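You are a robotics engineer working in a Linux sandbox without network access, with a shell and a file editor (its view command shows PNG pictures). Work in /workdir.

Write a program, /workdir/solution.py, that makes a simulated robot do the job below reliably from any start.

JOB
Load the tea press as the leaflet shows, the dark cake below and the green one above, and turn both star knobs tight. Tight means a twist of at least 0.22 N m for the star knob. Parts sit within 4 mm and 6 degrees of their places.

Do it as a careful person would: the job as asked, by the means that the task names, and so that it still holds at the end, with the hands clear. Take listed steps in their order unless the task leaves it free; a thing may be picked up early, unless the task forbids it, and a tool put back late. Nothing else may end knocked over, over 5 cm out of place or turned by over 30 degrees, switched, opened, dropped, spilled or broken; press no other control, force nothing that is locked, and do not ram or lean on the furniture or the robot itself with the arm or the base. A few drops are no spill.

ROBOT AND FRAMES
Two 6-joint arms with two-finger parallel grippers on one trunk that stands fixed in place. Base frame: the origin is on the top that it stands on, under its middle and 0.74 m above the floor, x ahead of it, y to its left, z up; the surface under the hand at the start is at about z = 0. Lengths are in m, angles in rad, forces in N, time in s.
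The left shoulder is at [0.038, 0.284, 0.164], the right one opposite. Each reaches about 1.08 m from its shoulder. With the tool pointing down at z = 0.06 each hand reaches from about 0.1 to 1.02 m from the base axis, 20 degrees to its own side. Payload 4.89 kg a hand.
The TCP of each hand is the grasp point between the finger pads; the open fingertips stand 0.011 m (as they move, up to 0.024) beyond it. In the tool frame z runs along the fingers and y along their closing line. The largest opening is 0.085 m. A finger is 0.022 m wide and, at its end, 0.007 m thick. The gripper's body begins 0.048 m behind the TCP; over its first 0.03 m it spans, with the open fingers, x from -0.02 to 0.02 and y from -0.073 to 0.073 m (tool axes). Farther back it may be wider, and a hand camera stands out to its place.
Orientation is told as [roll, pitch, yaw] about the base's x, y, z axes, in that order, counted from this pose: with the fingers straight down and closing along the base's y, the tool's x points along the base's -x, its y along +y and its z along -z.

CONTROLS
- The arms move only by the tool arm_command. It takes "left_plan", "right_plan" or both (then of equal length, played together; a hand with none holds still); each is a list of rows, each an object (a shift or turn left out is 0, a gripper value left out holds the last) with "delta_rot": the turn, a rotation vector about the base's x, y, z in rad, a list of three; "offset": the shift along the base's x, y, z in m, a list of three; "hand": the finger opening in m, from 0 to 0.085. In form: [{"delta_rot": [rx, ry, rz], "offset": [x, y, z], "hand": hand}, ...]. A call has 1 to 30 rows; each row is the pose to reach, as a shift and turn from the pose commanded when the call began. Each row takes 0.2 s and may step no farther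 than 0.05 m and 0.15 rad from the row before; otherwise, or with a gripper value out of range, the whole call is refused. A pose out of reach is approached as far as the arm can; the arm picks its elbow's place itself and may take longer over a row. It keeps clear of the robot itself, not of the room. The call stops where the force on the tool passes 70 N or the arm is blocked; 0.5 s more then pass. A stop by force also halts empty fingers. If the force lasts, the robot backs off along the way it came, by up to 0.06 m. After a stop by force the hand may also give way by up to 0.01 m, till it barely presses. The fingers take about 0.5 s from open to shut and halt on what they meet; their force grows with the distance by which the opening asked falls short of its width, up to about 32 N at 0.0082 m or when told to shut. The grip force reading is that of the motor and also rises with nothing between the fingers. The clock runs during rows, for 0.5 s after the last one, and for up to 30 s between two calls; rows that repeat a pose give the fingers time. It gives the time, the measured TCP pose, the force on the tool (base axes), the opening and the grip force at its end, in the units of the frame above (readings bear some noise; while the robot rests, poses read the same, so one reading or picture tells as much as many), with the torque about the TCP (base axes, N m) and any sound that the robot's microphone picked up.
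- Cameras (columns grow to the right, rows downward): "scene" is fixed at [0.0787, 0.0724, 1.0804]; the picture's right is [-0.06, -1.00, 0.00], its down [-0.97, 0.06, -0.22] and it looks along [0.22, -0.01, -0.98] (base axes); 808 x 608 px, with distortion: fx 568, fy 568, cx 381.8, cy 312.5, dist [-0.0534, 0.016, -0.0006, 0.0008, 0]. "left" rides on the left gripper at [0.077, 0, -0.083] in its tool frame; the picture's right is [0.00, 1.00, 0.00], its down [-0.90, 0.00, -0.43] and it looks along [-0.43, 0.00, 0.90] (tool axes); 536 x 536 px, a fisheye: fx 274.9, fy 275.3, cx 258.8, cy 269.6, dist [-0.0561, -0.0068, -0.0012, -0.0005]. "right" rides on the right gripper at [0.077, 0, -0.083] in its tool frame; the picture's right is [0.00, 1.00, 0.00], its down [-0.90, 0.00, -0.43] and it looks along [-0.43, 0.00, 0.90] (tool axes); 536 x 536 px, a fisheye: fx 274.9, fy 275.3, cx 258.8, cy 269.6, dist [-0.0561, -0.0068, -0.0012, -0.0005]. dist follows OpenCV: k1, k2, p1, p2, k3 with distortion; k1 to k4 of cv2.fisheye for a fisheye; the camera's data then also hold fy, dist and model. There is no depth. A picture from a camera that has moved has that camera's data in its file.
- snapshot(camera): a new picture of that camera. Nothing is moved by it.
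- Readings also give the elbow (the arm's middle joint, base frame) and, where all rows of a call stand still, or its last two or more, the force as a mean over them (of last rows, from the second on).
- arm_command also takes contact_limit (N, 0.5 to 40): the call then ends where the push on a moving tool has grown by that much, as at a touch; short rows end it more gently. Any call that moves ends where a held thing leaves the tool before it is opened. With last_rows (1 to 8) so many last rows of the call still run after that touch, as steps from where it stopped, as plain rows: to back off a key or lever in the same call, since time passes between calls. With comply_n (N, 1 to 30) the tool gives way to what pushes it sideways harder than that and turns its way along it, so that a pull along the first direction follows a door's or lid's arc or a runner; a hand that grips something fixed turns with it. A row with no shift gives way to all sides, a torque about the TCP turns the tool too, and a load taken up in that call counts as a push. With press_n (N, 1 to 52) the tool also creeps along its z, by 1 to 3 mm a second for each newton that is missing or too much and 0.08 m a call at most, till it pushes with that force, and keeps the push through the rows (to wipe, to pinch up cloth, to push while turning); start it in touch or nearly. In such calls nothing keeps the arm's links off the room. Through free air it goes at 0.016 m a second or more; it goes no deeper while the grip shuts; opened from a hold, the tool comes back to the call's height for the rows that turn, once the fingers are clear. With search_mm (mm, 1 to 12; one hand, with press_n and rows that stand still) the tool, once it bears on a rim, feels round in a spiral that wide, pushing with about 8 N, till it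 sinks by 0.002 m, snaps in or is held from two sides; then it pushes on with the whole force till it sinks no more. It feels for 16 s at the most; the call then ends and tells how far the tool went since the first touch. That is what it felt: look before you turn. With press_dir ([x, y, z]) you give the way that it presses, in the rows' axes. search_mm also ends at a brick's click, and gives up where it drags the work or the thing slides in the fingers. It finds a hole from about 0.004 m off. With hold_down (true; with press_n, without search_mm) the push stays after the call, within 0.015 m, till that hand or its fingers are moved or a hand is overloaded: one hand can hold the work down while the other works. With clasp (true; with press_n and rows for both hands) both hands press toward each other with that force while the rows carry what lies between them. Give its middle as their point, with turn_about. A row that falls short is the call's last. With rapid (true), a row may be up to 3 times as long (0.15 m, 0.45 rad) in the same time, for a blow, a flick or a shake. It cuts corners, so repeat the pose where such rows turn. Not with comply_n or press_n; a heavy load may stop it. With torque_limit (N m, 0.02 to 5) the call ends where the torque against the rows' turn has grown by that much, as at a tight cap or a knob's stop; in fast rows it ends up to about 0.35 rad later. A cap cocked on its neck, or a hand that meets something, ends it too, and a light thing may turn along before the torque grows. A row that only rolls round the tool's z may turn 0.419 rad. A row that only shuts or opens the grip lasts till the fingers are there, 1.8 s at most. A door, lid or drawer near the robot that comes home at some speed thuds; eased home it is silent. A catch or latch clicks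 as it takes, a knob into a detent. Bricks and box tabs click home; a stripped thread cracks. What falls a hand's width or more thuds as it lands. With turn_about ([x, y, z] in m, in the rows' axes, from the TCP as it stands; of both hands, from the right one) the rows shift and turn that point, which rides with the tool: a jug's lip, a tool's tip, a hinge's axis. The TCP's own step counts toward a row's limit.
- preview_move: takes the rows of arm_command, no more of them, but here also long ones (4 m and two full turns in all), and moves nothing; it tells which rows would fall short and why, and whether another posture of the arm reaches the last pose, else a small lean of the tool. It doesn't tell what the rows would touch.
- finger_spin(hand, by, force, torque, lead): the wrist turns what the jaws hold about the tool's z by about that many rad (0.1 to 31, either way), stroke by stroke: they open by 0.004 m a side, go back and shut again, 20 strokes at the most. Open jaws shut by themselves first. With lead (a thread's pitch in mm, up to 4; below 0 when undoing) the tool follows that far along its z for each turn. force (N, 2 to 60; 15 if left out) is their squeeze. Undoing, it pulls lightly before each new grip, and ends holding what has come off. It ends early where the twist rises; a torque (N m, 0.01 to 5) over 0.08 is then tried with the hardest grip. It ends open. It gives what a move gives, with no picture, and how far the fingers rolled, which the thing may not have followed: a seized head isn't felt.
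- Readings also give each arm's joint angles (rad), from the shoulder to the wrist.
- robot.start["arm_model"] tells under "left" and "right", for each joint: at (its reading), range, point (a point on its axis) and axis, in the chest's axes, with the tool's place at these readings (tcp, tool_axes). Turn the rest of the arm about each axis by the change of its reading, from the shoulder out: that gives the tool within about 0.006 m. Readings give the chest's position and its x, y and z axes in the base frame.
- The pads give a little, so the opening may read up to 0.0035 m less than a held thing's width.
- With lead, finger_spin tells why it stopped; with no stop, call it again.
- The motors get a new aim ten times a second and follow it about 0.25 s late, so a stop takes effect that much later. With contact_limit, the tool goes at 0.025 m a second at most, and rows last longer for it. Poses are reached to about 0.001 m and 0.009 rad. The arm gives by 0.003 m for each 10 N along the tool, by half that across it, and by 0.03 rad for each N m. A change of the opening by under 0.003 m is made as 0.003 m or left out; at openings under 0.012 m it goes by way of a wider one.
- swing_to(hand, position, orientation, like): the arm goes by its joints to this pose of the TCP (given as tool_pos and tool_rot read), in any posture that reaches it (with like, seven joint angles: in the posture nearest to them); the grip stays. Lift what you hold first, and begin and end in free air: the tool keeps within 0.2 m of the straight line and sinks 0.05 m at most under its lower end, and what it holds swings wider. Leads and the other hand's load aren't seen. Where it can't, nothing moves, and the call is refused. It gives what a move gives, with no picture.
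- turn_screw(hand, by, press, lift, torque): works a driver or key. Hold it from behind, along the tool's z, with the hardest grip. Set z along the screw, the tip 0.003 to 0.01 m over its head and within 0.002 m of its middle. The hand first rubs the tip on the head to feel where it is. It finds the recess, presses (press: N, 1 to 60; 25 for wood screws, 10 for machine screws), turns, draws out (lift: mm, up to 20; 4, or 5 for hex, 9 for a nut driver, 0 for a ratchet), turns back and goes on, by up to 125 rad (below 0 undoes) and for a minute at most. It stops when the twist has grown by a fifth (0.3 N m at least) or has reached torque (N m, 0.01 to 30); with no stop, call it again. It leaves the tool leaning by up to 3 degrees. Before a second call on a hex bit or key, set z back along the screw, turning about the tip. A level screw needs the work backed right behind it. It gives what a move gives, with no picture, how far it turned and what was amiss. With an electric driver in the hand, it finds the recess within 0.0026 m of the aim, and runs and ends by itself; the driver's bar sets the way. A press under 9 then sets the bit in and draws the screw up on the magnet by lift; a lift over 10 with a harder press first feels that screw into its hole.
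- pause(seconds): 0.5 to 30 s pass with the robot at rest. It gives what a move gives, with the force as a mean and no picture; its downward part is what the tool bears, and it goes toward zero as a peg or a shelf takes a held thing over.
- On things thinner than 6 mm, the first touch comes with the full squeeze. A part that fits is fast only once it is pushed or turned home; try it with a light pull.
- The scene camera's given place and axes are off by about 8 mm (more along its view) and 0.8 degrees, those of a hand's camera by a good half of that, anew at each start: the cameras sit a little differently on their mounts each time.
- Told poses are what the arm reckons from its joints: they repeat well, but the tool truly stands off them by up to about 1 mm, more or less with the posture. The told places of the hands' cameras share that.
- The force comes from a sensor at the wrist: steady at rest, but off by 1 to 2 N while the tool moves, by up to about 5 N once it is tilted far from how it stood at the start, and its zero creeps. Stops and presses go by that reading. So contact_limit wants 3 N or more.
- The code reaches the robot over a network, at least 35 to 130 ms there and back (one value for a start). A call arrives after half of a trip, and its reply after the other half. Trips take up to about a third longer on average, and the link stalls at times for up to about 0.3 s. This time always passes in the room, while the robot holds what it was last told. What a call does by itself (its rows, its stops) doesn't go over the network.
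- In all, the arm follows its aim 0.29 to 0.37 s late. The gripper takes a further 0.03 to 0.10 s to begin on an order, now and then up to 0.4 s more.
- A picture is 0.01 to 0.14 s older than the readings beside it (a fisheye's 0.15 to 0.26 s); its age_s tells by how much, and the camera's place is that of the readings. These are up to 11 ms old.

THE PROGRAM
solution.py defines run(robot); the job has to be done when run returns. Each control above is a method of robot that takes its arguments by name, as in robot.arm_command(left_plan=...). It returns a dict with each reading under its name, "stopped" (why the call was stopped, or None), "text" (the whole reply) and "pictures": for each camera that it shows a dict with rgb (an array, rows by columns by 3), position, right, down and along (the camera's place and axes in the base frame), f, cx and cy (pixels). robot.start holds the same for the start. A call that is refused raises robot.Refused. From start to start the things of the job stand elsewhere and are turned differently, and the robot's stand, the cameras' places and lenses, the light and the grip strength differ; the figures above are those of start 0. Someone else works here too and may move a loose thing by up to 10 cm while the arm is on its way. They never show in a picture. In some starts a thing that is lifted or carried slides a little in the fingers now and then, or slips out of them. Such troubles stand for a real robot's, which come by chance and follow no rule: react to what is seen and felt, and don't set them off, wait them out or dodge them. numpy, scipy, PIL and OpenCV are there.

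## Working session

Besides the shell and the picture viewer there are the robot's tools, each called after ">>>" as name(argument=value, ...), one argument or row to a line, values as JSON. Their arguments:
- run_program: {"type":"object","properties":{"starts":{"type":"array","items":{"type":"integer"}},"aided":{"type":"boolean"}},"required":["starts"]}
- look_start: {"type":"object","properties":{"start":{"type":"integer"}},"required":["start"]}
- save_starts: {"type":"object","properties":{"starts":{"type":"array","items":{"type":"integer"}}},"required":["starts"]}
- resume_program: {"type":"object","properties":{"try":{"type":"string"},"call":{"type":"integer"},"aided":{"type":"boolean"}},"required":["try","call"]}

Start 0 reads:
clock: 0.0
left_tool_pos: [0.5204, 0.2114, 0.3437]
left_tool_rot: [0.0, 0.0, 0.002]
left_force: [0.0, 0.0, 0.0]
left_wrist_torque: [0.0, 0.0, 0.0]
left_opening: 0.0852
left_grip_force: 0.1
left_joint angles: [0.157, -0.01, 0.0, 1.59, 1.58, 1.571, 0.159]
left_elbow: [0.054, 0.4139, 0.5889]
right_tool_pos: [0.5408, -0.1507, 0.3772]
right_tool_rot: [0.0, 0.0, 0.0]
right_force: [0.0, 0.0, 0.0]
right_wrist_torque: [0.0, 0.0, 0.0]
right_opening: 0.0852
right_grip_force: 0.0
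right_joint angles: [0.265, 0.103, 0.0, 1.384, 1.487, 1.571, 0.265]
right_elbow: [0.0998, -0.4022, 0.587]
chest position: [-0.0, 0.0, 0.1641]
chest axes: [[1.0, 0.0, 0.0], [0.0, 1.0, 0.0], [0.0, 0.0, 1.0]]
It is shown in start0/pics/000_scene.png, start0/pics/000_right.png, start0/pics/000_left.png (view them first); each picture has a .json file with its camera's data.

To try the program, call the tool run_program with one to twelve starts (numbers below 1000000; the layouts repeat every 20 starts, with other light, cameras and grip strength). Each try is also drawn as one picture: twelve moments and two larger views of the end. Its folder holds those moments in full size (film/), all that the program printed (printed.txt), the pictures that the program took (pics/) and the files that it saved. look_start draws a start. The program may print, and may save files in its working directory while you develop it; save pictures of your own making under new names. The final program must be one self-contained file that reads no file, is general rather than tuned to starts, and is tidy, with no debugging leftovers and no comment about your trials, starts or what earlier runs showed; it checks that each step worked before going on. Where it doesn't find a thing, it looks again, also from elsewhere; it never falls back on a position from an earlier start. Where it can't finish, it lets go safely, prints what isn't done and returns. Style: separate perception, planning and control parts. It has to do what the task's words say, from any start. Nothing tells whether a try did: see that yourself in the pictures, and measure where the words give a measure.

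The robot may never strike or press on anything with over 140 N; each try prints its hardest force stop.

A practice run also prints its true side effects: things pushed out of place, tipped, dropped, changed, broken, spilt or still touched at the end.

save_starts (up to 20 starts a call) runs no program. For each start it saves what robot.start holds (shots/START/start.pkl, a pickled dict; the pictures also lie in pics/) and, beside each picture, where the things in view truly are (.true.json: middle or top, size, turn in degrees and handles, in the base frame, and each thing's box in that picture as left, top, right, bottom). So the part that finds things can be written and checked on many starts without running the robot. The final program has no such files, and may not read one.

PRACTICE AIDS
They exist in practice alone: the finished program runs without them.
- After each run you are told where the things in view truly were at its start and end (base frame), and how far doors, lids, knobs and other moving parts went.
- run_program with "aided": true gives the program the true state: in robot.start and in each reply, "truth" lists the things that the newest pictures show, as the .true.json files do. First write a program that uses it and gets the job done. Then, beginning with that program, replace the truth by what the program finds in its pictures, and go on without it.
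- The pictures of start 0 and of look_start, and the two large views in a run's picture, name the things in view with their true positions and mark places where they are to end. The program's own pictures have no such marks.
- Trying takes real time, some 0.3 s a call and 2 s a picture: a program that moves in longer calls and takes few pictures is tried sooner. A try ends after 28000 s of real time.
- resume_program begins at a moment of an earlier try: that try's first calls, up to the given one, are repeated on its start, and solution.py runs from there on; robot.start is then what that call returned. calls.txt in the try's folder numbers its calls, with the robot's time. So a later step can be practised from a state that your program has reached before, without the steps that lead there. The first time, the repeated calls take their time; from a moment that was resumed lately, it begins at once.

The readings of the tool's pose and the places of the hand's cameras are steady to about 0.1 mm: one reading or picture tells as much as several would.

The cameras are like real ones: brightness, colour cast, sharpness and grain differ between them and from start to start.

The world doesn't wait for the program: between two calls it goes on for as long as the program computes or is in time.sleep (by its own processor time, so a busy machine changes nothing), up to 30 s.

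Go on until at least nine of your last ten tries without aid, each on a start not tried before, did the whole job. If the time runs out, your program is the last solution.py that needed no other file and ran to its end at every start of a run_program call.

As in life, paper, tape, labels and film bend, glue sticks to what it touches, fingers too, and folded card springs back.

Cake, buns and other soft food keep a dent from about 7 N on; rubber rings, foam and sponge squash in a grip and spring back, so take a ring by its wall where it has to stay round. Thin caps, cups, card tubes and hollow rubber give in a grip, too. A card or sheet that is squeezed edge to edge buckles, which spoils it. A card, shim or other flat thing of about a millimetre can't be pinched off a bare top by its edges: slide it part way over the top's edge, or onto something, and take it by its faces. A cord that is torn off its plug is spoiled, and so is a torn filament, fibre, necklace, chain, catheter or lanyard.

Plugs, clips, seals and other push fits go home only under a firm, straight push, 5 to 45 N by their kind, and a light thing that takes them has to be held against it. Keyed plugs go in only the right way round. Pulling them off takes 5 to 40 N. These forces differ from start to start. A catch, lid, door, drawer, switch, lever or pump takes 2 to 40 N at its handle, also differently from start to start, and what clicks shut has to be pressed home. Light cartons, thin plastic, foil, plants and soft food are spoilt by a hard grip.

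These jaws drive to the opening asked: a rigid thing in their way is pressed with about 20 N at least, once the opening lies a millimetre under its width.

```bash
cd /workdir; ls -laR . | head -50; cat start0/pics/*.json; nproc; python3 -V
```

```text
.:
total 16
drwxr-xr-x  4 agent agent 4096 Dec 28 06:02 .
drwxr-xr-x 22 root  root  4096 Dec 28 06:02 ..
drwxr-xr-x  2 agent agent 4096 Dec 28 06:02 pics
drwxr-xr-x  3 agent agent 4096 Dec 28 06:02 start0

./pics:
total 8
drwxr-xr-x 2 agent agent 4096 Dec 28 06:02 .
drwxr-xr-x 4 agent agent 4096 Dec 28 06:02 ..

./start0:
total 12
drwxr-xr-x 3 agent agent 4096 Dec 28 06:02 .
drwxr-xr-x 4 agent agent 4096 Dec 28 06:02 ..
drwxr-xr-x 2 agent agent 4096 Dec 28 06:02 pics

./start0/pics:
total 1408
drwxr-xr-x 2 agent agent   4096 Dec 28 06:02 .
drwxr-xr-x 3 agent agent   4096 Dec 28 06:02 ..
-rw-r--r-- 1 agent agent    273 Jan  1  1970 000_left.json
-rw-r--r-- 1 agent agent 419249 Jan  1  1970 000_left.png
-rw-r--r-- 1 agent agent    275 Jan  1  1970 000_right.json
-rw-r--r-- 1 agent agent 419586 Jan  1  1970 000_right.png
-rw-r--r-- 1 agent agent    274 Jan  1  1970 000_scene.json
-rw-r--r-- 1 agent agent 575330 Jan  1  1970 000_scene.png
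{"position": [0.4428, 0.2101, 0.4266], "right": [-0.003, 1.0, 0.0009], "down": [0.9019, 0.0024, 0.4319], "along": [0.4319, 0.0021, -0.9019], "f": 274.9, "cx": 258.8, "cy": 269.6, "fy": 275.3, "dist": [-0.0561, -0.0068, -0.0012, -0.0005], "model": "fisheye", "age_s": 0.202}{"position": [0.4629, -0.1504, 0.4594], "right": [-0.0007, 1.0, 0.0012], "down": [0.9016, 0.0002, 0.4324], "along": [0.4324, 0.0014, -0.9016], "f": 274.9, "cx": 258.8, "cy": 269.6, "fy": 275.3, "dist": [-0.0561, -0.0068, -0.0012, -0.0005], "model": "fisheye", "age_s": 0.202}{"position": [0.0787, 0.0724, 1.0804], "right": [-0.0635, -0.998, 0.0], "down": [-0.9743, 0.062, -0.2164], "along": [0.216, -0.0137, -0.9763], "f": 568.0, "cx": 381.8, "cy": 312.5, "fy": 568.0, "dist": [-0.0534, 0.016, -0.0006, 0.0008, 0], "model": "radial", "age_s": 0.118}2
Python 3.13.15
```

View /workdir/start0/pics/000_scene.png

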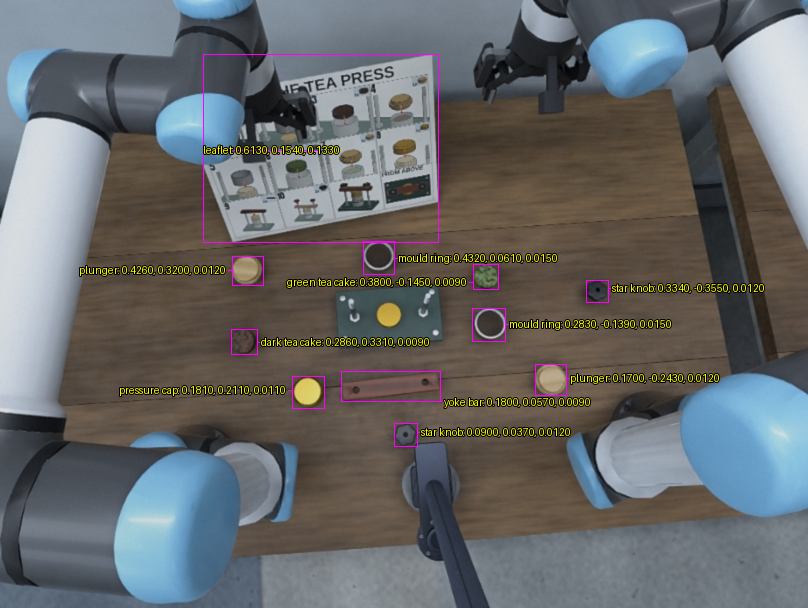

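View /workdir/start0/pics/000_left.png

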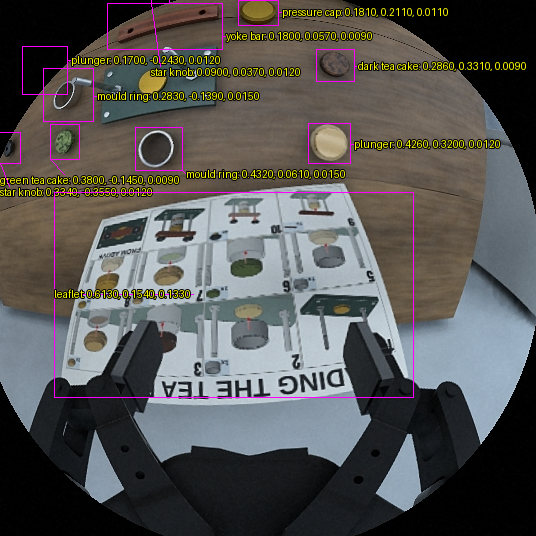

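View /workdir/start0/pics/000_right.png

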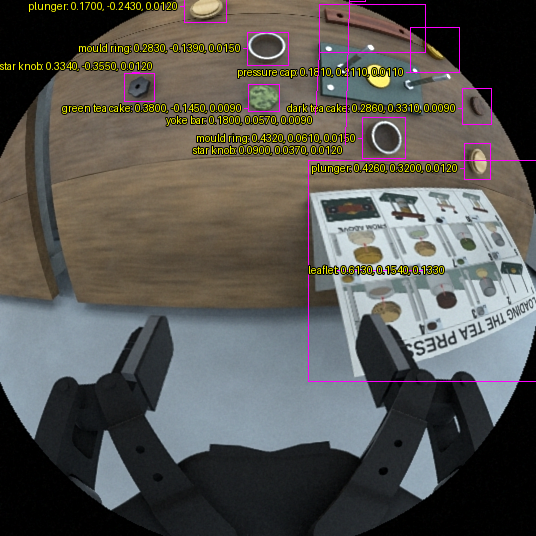

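>>> save_starts(
  starts=[0,1,2,3,4,5,6,7,8,9,10,11,12,13,14,15,16,17,18,19],
)

```text
shots/0: start.pkl, pics/000_scene.true.json, pics/000_right.true.json, pics/000_left.true.json
shots/1: start.pkl, pics/000_scene.true.json, pics/000_right.true.json, pics/000_left.true.json
shots/2: start.pkl, pics/000_scene.true.json, pics/000_right.true.json, pics/000_left.true.json
shots/3: start.pkl, pics/000_scene.true.json, pics/000_right.true.json, pics/000_left.true.json
shots/4: start.pkl, pics/000_scene.true.json, pics/000_right.true.json, pics/000_left.true.json
shots/5: start.pkl, pics/000_scene.true.json, pics/000_right.true.json, pics/000_left.true.json
shots/6: start.pkl, pics/000_scene.true.json, pics/000_right.true.json, pics/000_left.true.json
shots/7: start.pkl, pics/000_scene.true.json, pics/000_right.true.json, pics/000_left.true.json
shots/8: start.pkl, pics/000_scene.true.json, pics/000_right.true.json, pics/000_left.true.json
shots/9: start.pkl, pics/000_scene.true.json, pics/000_right.true.json, pics/000_left.true.json
shots/10: start.pkl, pics/000_scene.true.json, pics/000_right.true.json, pics/000_left.true.json
shots/11: start.pkl, pics/000_scene.true.json, pics/000_right.true.json, pics/000_left.true.json
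shots/12: start.pkl, pics/000_scene.true.json, pics/000_right.true.json, pics/000_left.true.json
shots/13: start.pkl, pics/000_scene.true.json, pics/000_right.true.json, pics/000_left.true.json
shots/14: start.pkl, pics/000_scene.true.json, pics/000_right.true.json, pics/000_left.true.json
shots/15: start.pkl, pics/000_scene.true.json, pics/000_right.true.json, pics/000_left.true.json
shots/16: start.pkl, pics/000_scene.true.json, pics/000_right.true.json, pics/000_left.true.json
shots/17: start.pkl, pics/000_scene.true.json, pics/000_right.true.json, pics/000_left.true.json
shots/18: start.pkl, pics/000_scene.true.json, pics/000_right.true.json, pics/000_left.true.json
shots/19: start.pkl, pics/000_scene.true.json, pics/000_right.true.json, pics/000_left.true.json
```

```bash
cd /workdir; ls shots/0/pics; cat shots/0/pics/000_scene.true.json; python3 -c "
import pickle
s=pickle.load(open('shots/0/start.pkl','rb'))
for k,v in s.items():
    if k=='pictures':
        for c,p in v.items():
            print(c,{kk:(vv if kk!='rgb' else vv.shape) for kk,vv in p.items()})
    else: print(k,v)
"; pip list 2>/dev/null; free -g
```

```text
000_left.json
000_left.png
000_left.true.json
000_right.json
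000_right.png
000_right.true.json
000_scene.json
000_scene.png
000_scene.true.json
{"time_s": 0.0, "things": [{"name": "mould ring", "centre": [0.432, 0.061, 0.015], "size": [0.058, 0.058, 0.03], "yaw": -159.0, "tilt": 0, "foot_top_z": [0.0, 0.03], "box": [363, 241, 394, 274]}, {"name": "dark tea cake", "centre": [0.286, 0.331, 0.009], "size": [0.047, 0.047, 0.017], "yaw": 177.0, "tilt": 0, "foot_top_z": [0.0, 0.017], "box": [231, 329, 257, 354]}, {"name": "plunger", "centre": [0.426, 0.32, 0.012], "size": [0.058, 0.058, 0.024], "yaw": -98.0, "tilt": 0, "foot_top_z": [0.0, 0.024], "box": [232, 256, 263, 285]}, {"name": "mould ring", "centre": [0.283, -0.139, 0.015], "size": [0.058, 0.058, 0.03], "yaw": 74.0, "tilt": 0, "foot_top_z": [0.0, 0.03], "box": [472, 308, 505, 341]}, {"name": "green tea cake", "centre": [0.38, -0.145, 0.009], "size": [0.047, 0.047, 0.017], "yaw": 70.0, "tilt": 0, "foot_top_z": [0.0, 0.017], "box": [473, 264, 498, 289]}, {"name": "plunger", "centre": [0.17, -0.243, 0.012], "size": [0.058, 0.058, 0.024], "yaw": 97.0, "tilt": 0, "foot_top_z": [0.0, 0.024], "box": [535, 364, 566, 395]}, {"name": "pressure cap", "centre": [0.181, 0.211, 0.011], "size": [0.058, 0.058, 0.022], "yaw": -104.0, "tilt": 0, "foot_top_z": [0.0, 0.022], "box": [292, 376, 324, 408]}, {"name": "yoke bar", "centre": [0.18, 0.057, 0.009], "size": [0.18, 0.034, 0.018], "yaw": -87.0, "tilt": 0, "foot_top_z": [0.0, 0.018], "box": [341, 371, 440, 401]}, {"name": "star knob", "centre": [0.334, -0.355, 0.012], "size": [0.041, 0.041, 0.024], "yaw": 138.0, "tilt": 0, "foot_top_z": [0.0, 0.024], "box": [586, 280, 608, 302]}, {"name": "star knob", "centre": [0.09, 0.037, 0.012], "size": [0.041, 0.041, 0.024], "yaw": 130.0, "tilt": 0, "foot_top_z": [0.0, 0.024], "box": [394, 423, 417, 446]},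 {"name": "leaflet", "centre": [0.613, 0.154, 0.133], "size": [0.42, 0.193, 0.265], "yaw": -83.0, "tilt": 0, "foot_top_z": [0.0, 0.265], "box": [203, 54, 438, 242]}]}stopped None
text clock: 0.0
left_tool_pos: [0.5204, 0.2114, 0.3437]
left_tool_rot: [0.0, 0.0, 0.002]
left_force: [0.0, 0.0, 0.0]
left_wrist_torque: [0.0, 0.0, 0.0]
left_opening: 0.0852
left_grip_force: 0.1
left_joint angles: [0.157, -0.01, 0.0, 1.59, 1.58, 1.571, 0.159]
left_elbow: [0.054, 0.4139, 0.5889]
right_tool_pos: [0.5408, -0.1507, 0.3772]
right_tool_rot: [0.0, 0.0, 0.0]
right_force: [0.0, 0.0, 0.0]
right_wrist_torque: [0.0, 0.0, 0.0]
right_opening: 0.0852
right_grip_force: 0.0
right_joint angles: [0.265, 0.103, 0.0, 1.384, 1.487, 1.571, 0.265]
right_elbow: [0.0998, -0.4022, 0.587]
chest position: [-0.0, 0.0, 0.1641]
chest axes: [[1.0, 0.0, 0.0], [0.0, 1.0, 0.0], [0.0, 0.0, 1.0]]
clock 0.0
left_tool_pos [0.5204, 0.2114, 0.3437]
left_tool_rot [0.0, 0.0, 0.002]
left_force [0.0, 0.0, 0.0]
left_wrist_torque [0.0, 0.0, 0.0]
left_opening 0.0852
left_grip_force 0.1
left_joint angles [0.157, -0.01, 0.0, 1.59, 1.58, 1.571, 0.159]
left_elbow [0.054, 0.4139, 0.5889]
right_tool_pos [0.5408, -0.1507, 0.3772]
right_tool_rot [0.0, 0.0, 0.0]
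right_force [0.0, 0.0, 0.0]
right_wrist_torque [0.0, 0.0, 0.0]
right_opening 0.0852
right_grip_force 0.0
right_joint angles [0.265, 0.103, 0.0, 1.384, 1.487, 1.571, 0.265]
right_elbow [0.0998, -0.4022, 0.587]
chest position [-0.0, 0.0, 0.1641]
chest axes [[1.0, 0.0, 0.0], [0.0, 1.0, 0.0], [0.0, 0.0, 1.0]]
scene {'position': array([0.0787, 0.0724, 1.0804]), 'right': array([-0.0635, -0.998 ,  0.    ]), 'down': array([-0.9743,  0.062 , -0.2164]), 'along': array([ 0.216 , -0.0137, -0.9763]), 'f': 568.0, 'cx': 381.8, 'cy': 312.5, 'fy': 568.0, 'dist': array([-0.0534,  0.016 , -0.0006,  0.0008,  0.    ]), 'model': 'radial', 'age_s': 0.118, 'rgb': (608, 808, 3)}
right {'position': array([ 0.4629, -0.1504,  0.4594]), 'right': array([-7.0e-04,  1.0e+00,  1.2e-03]), 'down': array([9.016e-01, 2.000e-04, 4.324e-01]), 'along': array([ 0.4324,  0.0014, -0.9016]), 'f': 274.9, 'cx': 258.8, 'cy': 269.6, 'fy': 275.3, 'dist': array([-0.0561, -0.0068, -0.0012, -0.0005]), 'model': 'fisheye', 'age_s': 0.202, 'rgb': (536, 536, 3)}
left {'position': array([0.4428, 0.2101, 0.4266]), 'right': array([-3.e-03,  1.e+00,  9.e-04]), 'down': array([0.9019, 0.0024, 0.4319]), 'along': array([ 0.4319,  0.0021, -0.9019]), 'f': 274.9, 'cx': 258.8, 'cy': 269.6, 'fy': 275.3, 'dist': array([-0.0561, -0.0068, -0.0012, -0.0005]), 'model': 'fisheye', 'age_s': 0.202, 'rgb': (536, 536, 3)}
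arm_model {'left': {'at': [0.15708, -0.01082, 0.0, 1.59017, 1.579, 1.57062, 0.1597], 'range': [[-2.96706, 2.96706], [-1.65806, 1.95477], [0.0, 0.0], [0.03491, 2.86234], [-1.15192, 4.76475], [-2.96706, 2.96706], [-3.05433, 3.05433]], 'point': [[0.06, 0.42, 0.0], [0.0384, 0.2837, 0.0], [0.0384, 0.2837, 0.0], [0.0543, 0.4138, 0.425], [0.4415, 0.3525, 0.4217], [0.4216, 0.2271, 0.4217], [0.5204, 0.2114, 0.3217]], 'axis': [[0.0, 0.0, -1.0], [0.1564, 0.9877, 0.0], [0.0, 0.0, 0.0], [0.1564, 0.9877, 0.0], [-0.1564, -0.9877, 0.0], [0.9877, -0.1564, -0.0002], [0.0003, 0.0001, 1.0]], 'slides': [False, False, False, False, False, False, False], 'tcp': [0.5204, 0.2114, 0.1796], 'tool_axes': [[-1.0, -0.0026, 0.0003], [-0.0026, 1.0, -0.0001], [-0.0003, -0.0001, -1.0]]}, 'right': {'at': [0.26494, 0.10297, 0.0, 1.38474, 1.48789, 1.57062, 0.26477], 'range': [[-2.96706, 2.96706], [-1.65806, 1.95477], [0.0, 0.0], [0.03491, 2.86234], [-1.15192, 4.76475], [-2.96706, 2.96706], [-3.05433, 3.05433]], 'point': [[0.06, -0.42, 0.0], [0.0239, -0.2868, 0.0], [0.0239, -0.2868, 0.0], [0.1003, -0.4018, 0.4228], [0.4773, -0.2995, 0.4554], [0.444, -0.1769, 0.4554], [0.5406, -0.1507, 0.3554]], 'axis': [[0.0, 0.0, 1.0], [-0.2619, 0.9651, 0.0], [0.0, 0.0, 0.0], [-0.2619, 0.9651, 0.0], [0.2619, -0.9651, 0.0], [-0.9651, -0.2619, -0.0002], [0.0002, 0.0002, -1.0]], 'slides': [False, False, False, False, False, False, False], 'tcp': [0.5406, -0.1507, 0.2133], 'tool_axes': [[-1.0, -0.0002, -0.0002], [-0.0002, 1.0, 0.0002], [0.0002, 0.0002, -1.0]]}}
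               total        used        free      shared  buff/cache   available
Mem:               3           0           3           0           0           3
Swap:              0           0           0
```

```bash
cd /workdir; mkdir -p dev; cat > dev/sheet.py <<'E'
import cv2,numpy as np,sys
ims=[cv2.imread(f'shots/{i}/pics/000_scene.png') for i in range(20)]
for k in range(0,20,4):
    a=np.vstack([np.hstack(ims[k:k+2]),np.hstack(ims[k+2:k+4])])
    cv2.imwrite(f'dev/sheet{k//4}.png',a)
E
python3 dev/sheet.py; python3 - <<'E'
import json
for i in range(20):
    t=json.load(open(f'/workdir/shots/{i}/pics/000_scene.true.json'))
    print(i,len(t['things']))
    for th in t['things']:
        print('   ',th['name'],th['centre'],th['size'],th['yaw'])
E
```

```text
0 11
    mould ring [0.432, 0.061, 0.015] [0.058, 0.058, 0.03] -159.0
    dark tea cake [0.286, 0.331, 0.009] [0.047, 0.047, 0.017] 177.0
    plunger [0.426, 0.32, 0.012] [0.058, 0.058, 0.024] -98.0
    mould ring [0.283, -0.139, 0.015] [0.058, 0.058, 0.03] 74.0
    green tea cake [0.38, -0.145, 0.009] [0.047, 0.047, 0.017] 70.0
    plunger [0.17, -0.243, 0.012] [0.058, 0.058, 0.024] 97.0
    pressure cap [0.181, 0.211, 0.011] [0.058, 0.058, 0.022] -104.0
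    yoke bar [0.18, 0.057, 0.009] [0.18, 0.034, 0.018] -87.0
    star knob [0.334, -0.355, 0.012] [0.041, 0.041, 0.024] 138.0
    star knob [0.09, 0.037, 0.012] [0.041, 0.041, 0.024] 130.0
    leaflet [0.613, 0.154, 0.133] [0.42, 0.193, 0.265] -83.0
1 11
    mould ring [0.432, 0.21, 0.015] [0.058, 0.058, 0.03] -99.0
    dark tea cake [0.034, 0.179, 0.009] [0.047, 0.047, 0.017] 121.0
    plunger [0.347, 0.306, 0.012] [0.058, 0.058, 0.024] 87.0
    mould ring [0.215, -0.249, 0.015] [0.058, 0.058, 0.03] 14.0
    green tea cake [0.458, -0.092, 0.009] [0.047, 0.047, 0.017] -128.0
    plunger [0.433, 0.045, 0.012] [0.058, 0.058, 0.024] 131.0
    pressure cap [0.25, 0.35, 0.011] [0.058, 0.058, 0.022] 157.0
    yoke bar [0.166, 0.149, 0.009] [0.18, 0.034, 0.018] -78.0
    star knob [0.259, -0.123, 0.012] [0.041, 0.041, 0.024] 36.0
    star knob [0.333, -0.081, 0.012] [0.041, 0.041, 0.024] -89.0
    leaflet [0.649, 0.007, 0.133] [0.42, 0.193, 0.265] -89.0
2 11
    mould ring [0.327, 0.232, 0.015] [0.058, 0.058, 0.03] 33.0
    dark tea cake [0.305, 0.374, 0.009] [0.047, 0.047, 0.017] 40.0
    plunger [0.343, 0.469, 0.012] [0.058, 0.058, 0.024] -19.0
    mould ring [0.475, 0.158, 0.015] [0.058, 0.058, 0.03] -125.0
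    green tea cake [0.294, -0.161, 0.009] [0.047, 0.047, 0.017] -54.0
    plunger [0.402, -0.155, 0.012] [0.058, 0.058, 0.024] 111.0
    pressure cap [0.109, 0.236, 0.011] [0.058, 0.058, 0.022] -6.0
    yoke bar [0.113, 0.029, 0.009] [0.18, 0.034, 0.018] -77.0
    star knob [0.263, -0.376, 0.012] [0.041, 0.041, 0.024] -105.0
    star knob [0.474, 0.023, 0.012] [0.041, 0.041, 0.024] -2.0
    leaflet [0.654, 0.097, 0.133] [0.42, 0.193, 0.265] -86.0
3 11
    mould ring [0.256, 0.08, 0.015] [0.058, 0.058, 0.03] -53.0
    dark tea cake [0.041, -0.1, 0.009] [0.047, 0.047, 0.017] -99.0
    plunger [0.343, 0.194, 0.012] [0.058, 0.058, 0.024] -140.0
    mould ring [0.064, -0.193, 0.015] [0.058, 0.058, 0.03] -87.0
    green tea cake [0.152, -0.174, 0.009] [0.047, 0.047, 0.017] -150.0
    plunger [0.274, -0.124, 0.012] [0.058, 0.058, 0.024] 150.0
    pressure cap [0.176, 0.196, 0.011] [0.058, 0.058, 0.022] 15.0
    yoke bar [0.028, 0.149, 0.009] [0.18, 0.034, 0.018] 59.0
    star knob [0.333, -0.365, 0.012] [0.041, 0.041, 0.024] -170.0
    star knob [0.241, -0.336, 0.012] [0.041, 0.041, 0.024] -125.0
    leaflet [0.457, -0.092, 0.133] [0.42, 0.193, 0.265] -95.0
4 11
    mould ring [0.193, 0.361, 0.015] [0.058, 0.058, 0.03] -171.0
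    dark tea cake [0.035, 0.209, 0.009] [0.047, 0.047, 0.017] -29.0
    plunger [0.426, 0.233, 0.012] [0.058, 0.058, 0.024] 127.0
    mould ring [0.199, -0.076, 0.015] [0.058, 0.058, 0.03] 136.0
    green tea cake [0.374, -0.186, 0.009] [0.047, 0.047, 0.017] -91.0
    plunger [0.363, -0.113, 0.012] [0.058, 0.058, 0.024] 79.0
    pressure cap [0.292, 0.332, 0.011] [0.058, 0.058, 0.022] 109.0
    yoke bar [0.163, 0.093, 0.009] [0.18, 0.034, 0.018] 65.0
    star knob [0.379, -0.368, 0.012] [0.041, 0.041, 0.024] -137.0
    star knob [0.259, -0.285, 0.012] [0.041, 0.041, 0.024] 38.0
    leaflet [0.615, 0.125, 0.133] [0.42, 0.193, 0.265] -100.0
5 11
    mould ring [0.199, 0.231, 0.015] [0.058, 0.058, 0.03] 38.0
    dark tea cake [0.397, 0.398, 0.009] [0.047, 0.047, 0.017] -83.0
    plunger [0.069, 0.166, 0.012] [0.058, 0.058, 0.024] 94.0
    mould ring [0.362, -0.127, 0.015] [0.058, 0.058, 0.03] 74.0
    green tea cake [0.422, -0.03, 0.009] [0.047, 0.047, 0.017] 85.0
    plunger [0.156, -0.053, 0.012] [0.058, 0.058, 0.024] -4.0
    pressure cap [0.27, 0.439, 0.011] [0.058, 0.058, 0.022] 28.0
    yoke bar [0.415, 0.253, 0.009] [0.18, 0.034, 0.018] 131.0
    star knob [0.171, 0.039, 0.012] [0.041, 0.041, 0.024] 29.0
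    star knob [0.443, -0.301, 0.012] [0.041, 0.041, 0.024] -158.0
    leaflet [0.603, 0.053, 0.133] [0.42, 0.193, 0.265] -90.0
6 11
    mould ring [0.365, 0.259, 0.015] [0.058, 0.058, 0.03] -6.0
    dark tea cake [0.569, 0.279, 0.009] [0.047, 0.047, 0.017] 176.0
    plunger [0.486, 0.049, 0.012] [0.058, 0.058, 0.024] 135.0
    mould ring [0.211, 0.06, 0.015] [0.058, 0.058, 0.03] 178.0
    green tea cake [0.29, -0.238, 0.009] [0.047, 0.047, 0.017] -70.0
    plunger [0.298, -0.13, 0.012] [0.058, 0.058, 0.024] -41.0
    pressure cap [0.277, 0.258, 0.011] [0.058, 0.058, 0.022] -85.0
    yoke bar [0.477, 0.16, 0.009] [0.18, 0.034, 0.018] -9.0
    star knob [0.299, -0.356, 0.012] [0.041, 0.041, 0.024] 118.0
    star knob [0.468, -0.223, 0.012] [0.041, 0.041, 0.024] 54.0
    leaflet [0.698, 0.006, 0.133] [0.42, 0.193, 0.265] -90.0
7 11
    mould ring [0.151, 0.081, 0.015] [0.058, 0.058, 0.03] 161.0
    dark tea cake [0.507, 0.269, 0.009] [0.047, 0.047, 0.017] -31.0
    plunger [0.358, 0.147, 0.012] [0.058, 0.058, 0.024] -29.0
    mould ring [0.405, -0.445, 0.015] [0.058, 0.058, 0.03] -154.0
    green tea cake [0.24, -0.216, 0.009] [0.047, 0.047, 0.017] -127.0
    plunger [0.501, -0.05, 0.012] [0.058, 0.058, 0.024] 172.0
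    pressure cap [0.184, 0.273, 0.011] [0.058, 0.058, 0.022] -21.0
    yoke bar [0.234, -0.07, 0.009] [0.18, 0.034, 0.018] -99.0
    star knob [0.515, 0.027, 0.012] [0.041, 0.041, 0.024] -62.0
    star knob [0.323, -0.279, 0.012] [0.041, 0.041, 0.024] -84.0
    leaflet [0.71, 0.062, 0.133] [0.42, 0.193, 0.265] -89.0
8 11
    mould ring [0.162, 0.136, 0.015] [0.058, 0.058, 0.03] 116.0
    dark tea cake [0.362, 0.117, 0.009] [0.047, 0.047, 0.017] 68.0
    plunger [0.47, -0.22, 0.012] [0.058, 0.058, 0.024] 40.0
    mould ring [0.22, -0.041, 0.015] [0.058, 0.058, 0.03] 40.0
    green tea cake [0.327, -0.299, 0.009] [0.047, 0.047, 0.017] -24.0
    plunger [0.187, -0.141, 0.012] [0.058, 0.058, 0.024] 49.0
    pressure cap [0.273, 0.243, 0.011] [0.058, 0.058, 0.022] 151.0
    yoke bar [0.475, 0.011, 0.009] [0.18, 0.034, 0.018] 109.0
    star knob [0.182, -0.275, 0.012] [0.041, 0.041, 0.024] 42.0
    star knob [0.486, -0.364, 0.012] [0.041, 0.041, 0.024] 14.0
    leaflet [0.658, -0.139, 0.133] [0.42, 0.193, 0.265] -94.0
9 11
    mould ring [0.328, 0.218, 0.015] [0.058, 0.058, 0.03] -5.0
    dark tea cake [0.375, 0.459, 0.009] [0.047, 0.047, 0.017] 106.0
    plunger [0.133, 0.146, 0.012] [0.058, 0.058, 0.024] 172.0
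    mould ring [0.5, -0.052, 0.015] [0.058, 0.058, 0.03] -34.0
    green tea cake [0.338, -0.293, 0.009] [0.047, 0.047, 0.017] 66.0
    plunger [0.375, -0.177, 0.012] [0.058, 0.058, 0.024] 173.0
    pressure cap [0.229, 0.327, 0.011] [0.058, 0.058, 0.022] -139.0
    yoke bar [0.245, -0.073, 0.009] [0.18, 0.034, 0.018] 81.0
    star knob [0.404, 0.193, 0.012] [0.041, 0.041, 0.024] -13.0
    star knob [0.497, -0.206, 0.012] [0.041, 0.041, 0.024] 8.0
    leaflet [0.678, 0.063, 0.133] [0.42, 0.193, 0.265] -97.0
10 11
    mould ring [0.41, 0.332, 0.015] [0.058, 0.058, 0.03] 151.0
    dark tea cake [0.116, 0.129, 0.009] [0.047, 0.047, 0.017] -147.0
    plunger [0.297, 0.328, 0.012] [0.058, 0.058, 0.024] 170.0
    mould ring [0.114, -0.121, 0.015] [0.058, 0.058, 0.03] 15.0
    green tea cake [0.402, -0.227, 0.009] [0.047, 0.047, 0.017] -67.0
    plunger [0.413, -0.135, 0.012] [0.058, 0.058, 0.024] 107.0
    pressure cap [0.486, 0.024, 0.011] [0.058, 0.058, 0.022] 85.0
    yoke bar [0.31, -0.16, 0.009] [0.18, 0.034, 0.018] 74.0
    star knob [0.396, -0.364, 0.012] [0.041, 0.041, 0.024] -102.0
    star knob [0.151, -0.031, 0.012] [0.041, 0.041, 0.024] -21.0
    leaflet [0.656, -0.069, 0.133] [0.42, 0.193, 0.265] -88.0
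11 11
    mould ring [0.513, -0.078, 0.015] [0.058, 0.058, 0.03] -1.0
    dark tea cake [0.378, 0.273, 0.009] [0.047, 0.047, 0.017] 52.0
    plunger [0.391, 0.143, 0.012] [0.058, 0.058, 0.024] 10.0
    mould ring [0.479, -0.418, 0.015] [0.058, 0.058, 0.03] 70.0
    green tea cake [0.225, -0.362, 0.009] [0.047, 0.047, 0.017] 55.0
    plunger [0.209, -0.073, 0.012] [0.058, 0.058, 0.024] 59.0
    pressure cap [0.506, 0.299, 0.011] [0.058, 0.058, 0.022] -43.0
    yoke bar [0.247, 0.144, 0.009] [0.18, 0.034, 0.018] -114.0
    star knob [0.26, -0.177, 0.012] [0.041, 0.041, 0.024] -118.0
    star knob [0.395, -0.256, 0.012] [0.041, 0.041, 0.024] 4.0
    leaflet [0.707, -0.071, 0.133] [0.42, 0.193, 0.265] -89.0
12 11
    mould ring [0.42, 0.13, 0.015] [0.058, 0.058, 0.03] 168.0
    dark tea cake [0.408, 0.345, 0.009] [0.047, 0.047, 0.017] -46.0
    plunger [0.097, 0.111, 0.012] [0.058, 0.058, 0.024] -23.0
    mould ring [0.248, -0.361, 0.015] [0.058, 0.058, 0.03] 123.0
    green tea cake [0.438, 0.03, 0.009] [0.047, 0.047, 0.017] -102.0
    plunger [0.344, -0.303, 0.012] [0.058, 0.058, 0.024] 84.0
    pressure cap [0.282, 0.221, 0.011] [0.058, 0.058, 0.022] -51.0
    yoke bar [0.15, -0.058, 0.009] [0.18, 0.034, 0.018] 127.0
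    star knob [0.354, -0.211, 0.012] [0.041, 0.041, 0.024] 48.0
    star knob [0.443, -0.409, 0.012] [0.041, 0.041, 0.024] -169.0
    leaflet [0.633, -0.109, 0.133] [0.42, 0.193, 0.265] -83.0
13 11
    mould ring [0.356, 0.005, 0.015] [0.058, 0.058, 0.03] -143.0
    dark tea cake [0.28, 0.362, 0.009] [0.047, 0.047, 0.017] 145.0
    plunger [0.285, 0.271, 0.012] [0.058, 0.058, 0.024] 52.0
    mould ring [0.286, -0.116, 0.015] [0.058, 0.058, 0.03] -30.0
    green tea cake [0.387, -0.245, 0.009] [0.047, 0.047, 0.017] 154.0
    plunger [0.232, -0.351, 0.012] [0.058, 0.058, 0.024] -147.0
    pressure cap [0.184, 0.374, 0.011] [0.058, 0.058, 0.022] -22.0
    yoke bar [0.115, -0.113, 0.009] [0.18, 0.034, 0.018] -90.0
    star knob [0.11, 0.039, 0.012] [0.041, 0.041, 0.024] 61.0
    star knob [0.194, -0.209, 0.012] [0.041, 0.041, 0.024] -106.0
    leaflet [0.553, -0.033, 0.133] [0.42, 0.193, 0.265] -96.0
14 11
    mould ring [0.151, 0.245, 0.015] [0.058, 0.058, 0.03] 65.0
    dark tea cake [0.48, 0.236, 0.009] [0.047, 0.047, 0.017] 75.0
    plunger [0.473, 0.441, 0.012] [0.058, 0.058, 0.024] -155.0
    mould ring [0.222, -0.021, 0.015] [0.058, 0.058, 0.03] 137.0
    green tea cake [0.374, -0.161, 0.009] [0.047, 0.047, 0.017] -75.0
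    plunger [0.516, 0.01, 0.012] [0.058, 0.058, 0.024] -27.0
    pressure cap [0.339, 0.297, 0.011] [0.058, 0.058, 0.022] -34.0
    yoke bar [0.189, 0.089, 0.009] [0.18, 0.034, 0.018] -24.0
    star knob [0.345, -0.352, 0.012] [0.041, 0.041, 0.024] 73.0
    star knob [0.14, -0.059, 0.012] [0.041, 0.041, 0.024] 6.0
    leaflet [0.709, 0.113, 0.133] [0.42, 0.193, 0.265] -90.0
15 11
    mould ring [0.125, 0.121, 0.015] [0.058, 0.058, 0.03] -19.0
    dark tea cake [0.099, 0.034, 0.009] [0.047, 0.047, 0.017] 101.0
    plunger [0.376, -0.115, 0.012] [0.058, 0.058, 0.024] 6.0
    mould ring [0.22, -0.314, 0.015] [0.058, 0.058, 0.03] -106.0
    green tea cake [0.317, -0.264, 0.009] [0.047, 0.047, 0.017] 56.0
    plunger [0.285, -0.153, 0.012] [0.058, 0.058, 0.024] 61.0
    pressure cap [0.512, 0.277, 0.011] [0.058, 0.058, 0.022] -72.0
    yoke bar [0.392, 0.093, 0.009] [0.18, 0.034, 0.018] 119.0
    star knob [0.148, -0.077, 0.012] [0.041, 0.041, 0.024] -158.0
    star knob [0.319, -0.441, 0.012] [0.041, 0.041, 0.024] -86.0
    leaflet [0.587, -0.093, 0.133] [0.42, 0.193, 0.265] -86.0
16 11
    mould ring [0.216, 0.297, 0.015] [0.058, 0.058, 0.03] -93.0
    dark tea cake [0.225, 0.154, 0.009] [0.047, 0.047, 0.017] 18.0
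    plunger [0.481, 0.21, 0.012] [0.058, 0.058, 0.024] -127.0
    mould ring [0.411, -0.006, 0.015] [0.058, 0.058, 0.03] 6.0
    green tea cake [0.116, -0.083, 0.009] [0.047, 0.047, 0.017] 18.0
    plunger [0.319, 0.176, 0.012] [0.058, 0.058, 0.024] 30.0
    pressure cap [0.376, 0.329, 0.011] [0.058, 0.058, 0.022] -40.0
    yoke bar [0.207, -0.031, 0.009] [0.18, 0.034, 0.018] -75.0
    star knob [0.334, -0.191, 0.012] [0.041, 0.041, 0.024] 8.0
    star knob [0.293, -0.289, 0.012] [0.041, 0.041, 0.024] 62.0
    leaflet [0.609, -0.116, 0.133] [0.42, 0.193, 0.265] -103.0
17 11
    mould ring [0.325, 0.265, 0.015] [0.058, 0.058, 0.03] 13.0
    dark tea cake [0.412, 0.361, 0.009] [0.047, 0.047, 0.017] 143.0
    plunger [0.174, 0.178, 0.012] [0.058, 0.058, 0.024] -137.0
    mould ring [0.274, -0.255, 0.015] [0.058, 0.058, 0.03] 121.0
    green tea cake [0.464, -0.282, 0.009] [0.047, 0.047, 0.017] -36.0
    plunger [0.458, -0.094, 0.012] [0.058, 0.058, 0.024] -6.0
    pressure cap [0.202, 0.039, 0.011] [0.058, 0.058, 0.022] 157.0
    yoke bar [0.464, 0.059, 0.009] [0.18, 0.034, 0.018] -104.0
    star knob [0.279, -0.053, 0.012] [0.041, 0.041, 0.024] 41.0
    star knob [0.455, -0.184, 0.012] [0.041, 0.041, 0.024] 99.0
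    leaflet [0.66, 0.165, 0.133] [0.42, 0.193, 0.265] -103.0
18 11
    mould ring [0.414, 0.306, 0.015] [0.058, 0.058, 0.03] 155.0
    dark tea cake [0.253, 0.167, 0.009] [0.047, 0.047, 0.017] 113.0
    plunger [0.313, -0.213, 0.012] [0.058, 0.058, 0.024] 107.0
    mould ring [0.195, -0.133, 0.015] [0.058, 0.058, 0.03] 127.0
    green tea cake [0.324, -0.32, 0.009] [0.047, 0.047, 0.017] 71.0
    plunger [0.456, -0.218, 0.012] [0.058, 0.058, 0.024] -90.0
    pressure cap [0.489, 0.185, 0.011] [0.058, 0.058, 0.022] 114.0
    yoke bar [0.148, 0.032, 0.009] [0.18, 0.034, 0.018] -116.0
    star knob [0.477, -0.132, 0.012] [0.041, 0.041, 0.024] 43.0
    star knob [0.249, -0.397, 0.012] [0.041, 0.041, 0.024] 99.0
    leaflet [0.71, -0.079, 0.133] [0.42, 0.193, 0.265] -91.0
19 11
    mould ring [0.296, 0.09, 0.015] [0.058, 0.058, 0.03] 32.0
    dark tea cake [0.232, 0.305, 0.009] [0.047, 0.047, 0.017] 130.0
    plunger [0.407, 0.147, 0.012] [0.058, 0.058, 0.024] 68.0
    mould ring [0.471, -0.242, 0.015] [0.058, 0.058, 0.03] -111.0
    green tea cake [0.273, -0.266, 0.009] [0.047, 0.047, 0.017] 110.0
    plunger [0.468, -0.036, 0.012] [0.058, 0.058, 0.024] 93.0
    pressure cap [0.43, 0.252, 0.011] [0.058, 0.058, 0.022] -122.0
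    yoke bar [0.21, -0.028, 0.009] [0.18, 0.034, 0.018] -92.0
    star knob [0.49, -0.362, 0.012] [0.041, 0.041, 0.024] 102.0
    star knob [0.391, -0.361, 0.012] [0.041, 0.041, 0.024] 116.0
    leaflet [0.678, 0.033, 0.133] [0.42, 0.193, 0.265] -81.0
```

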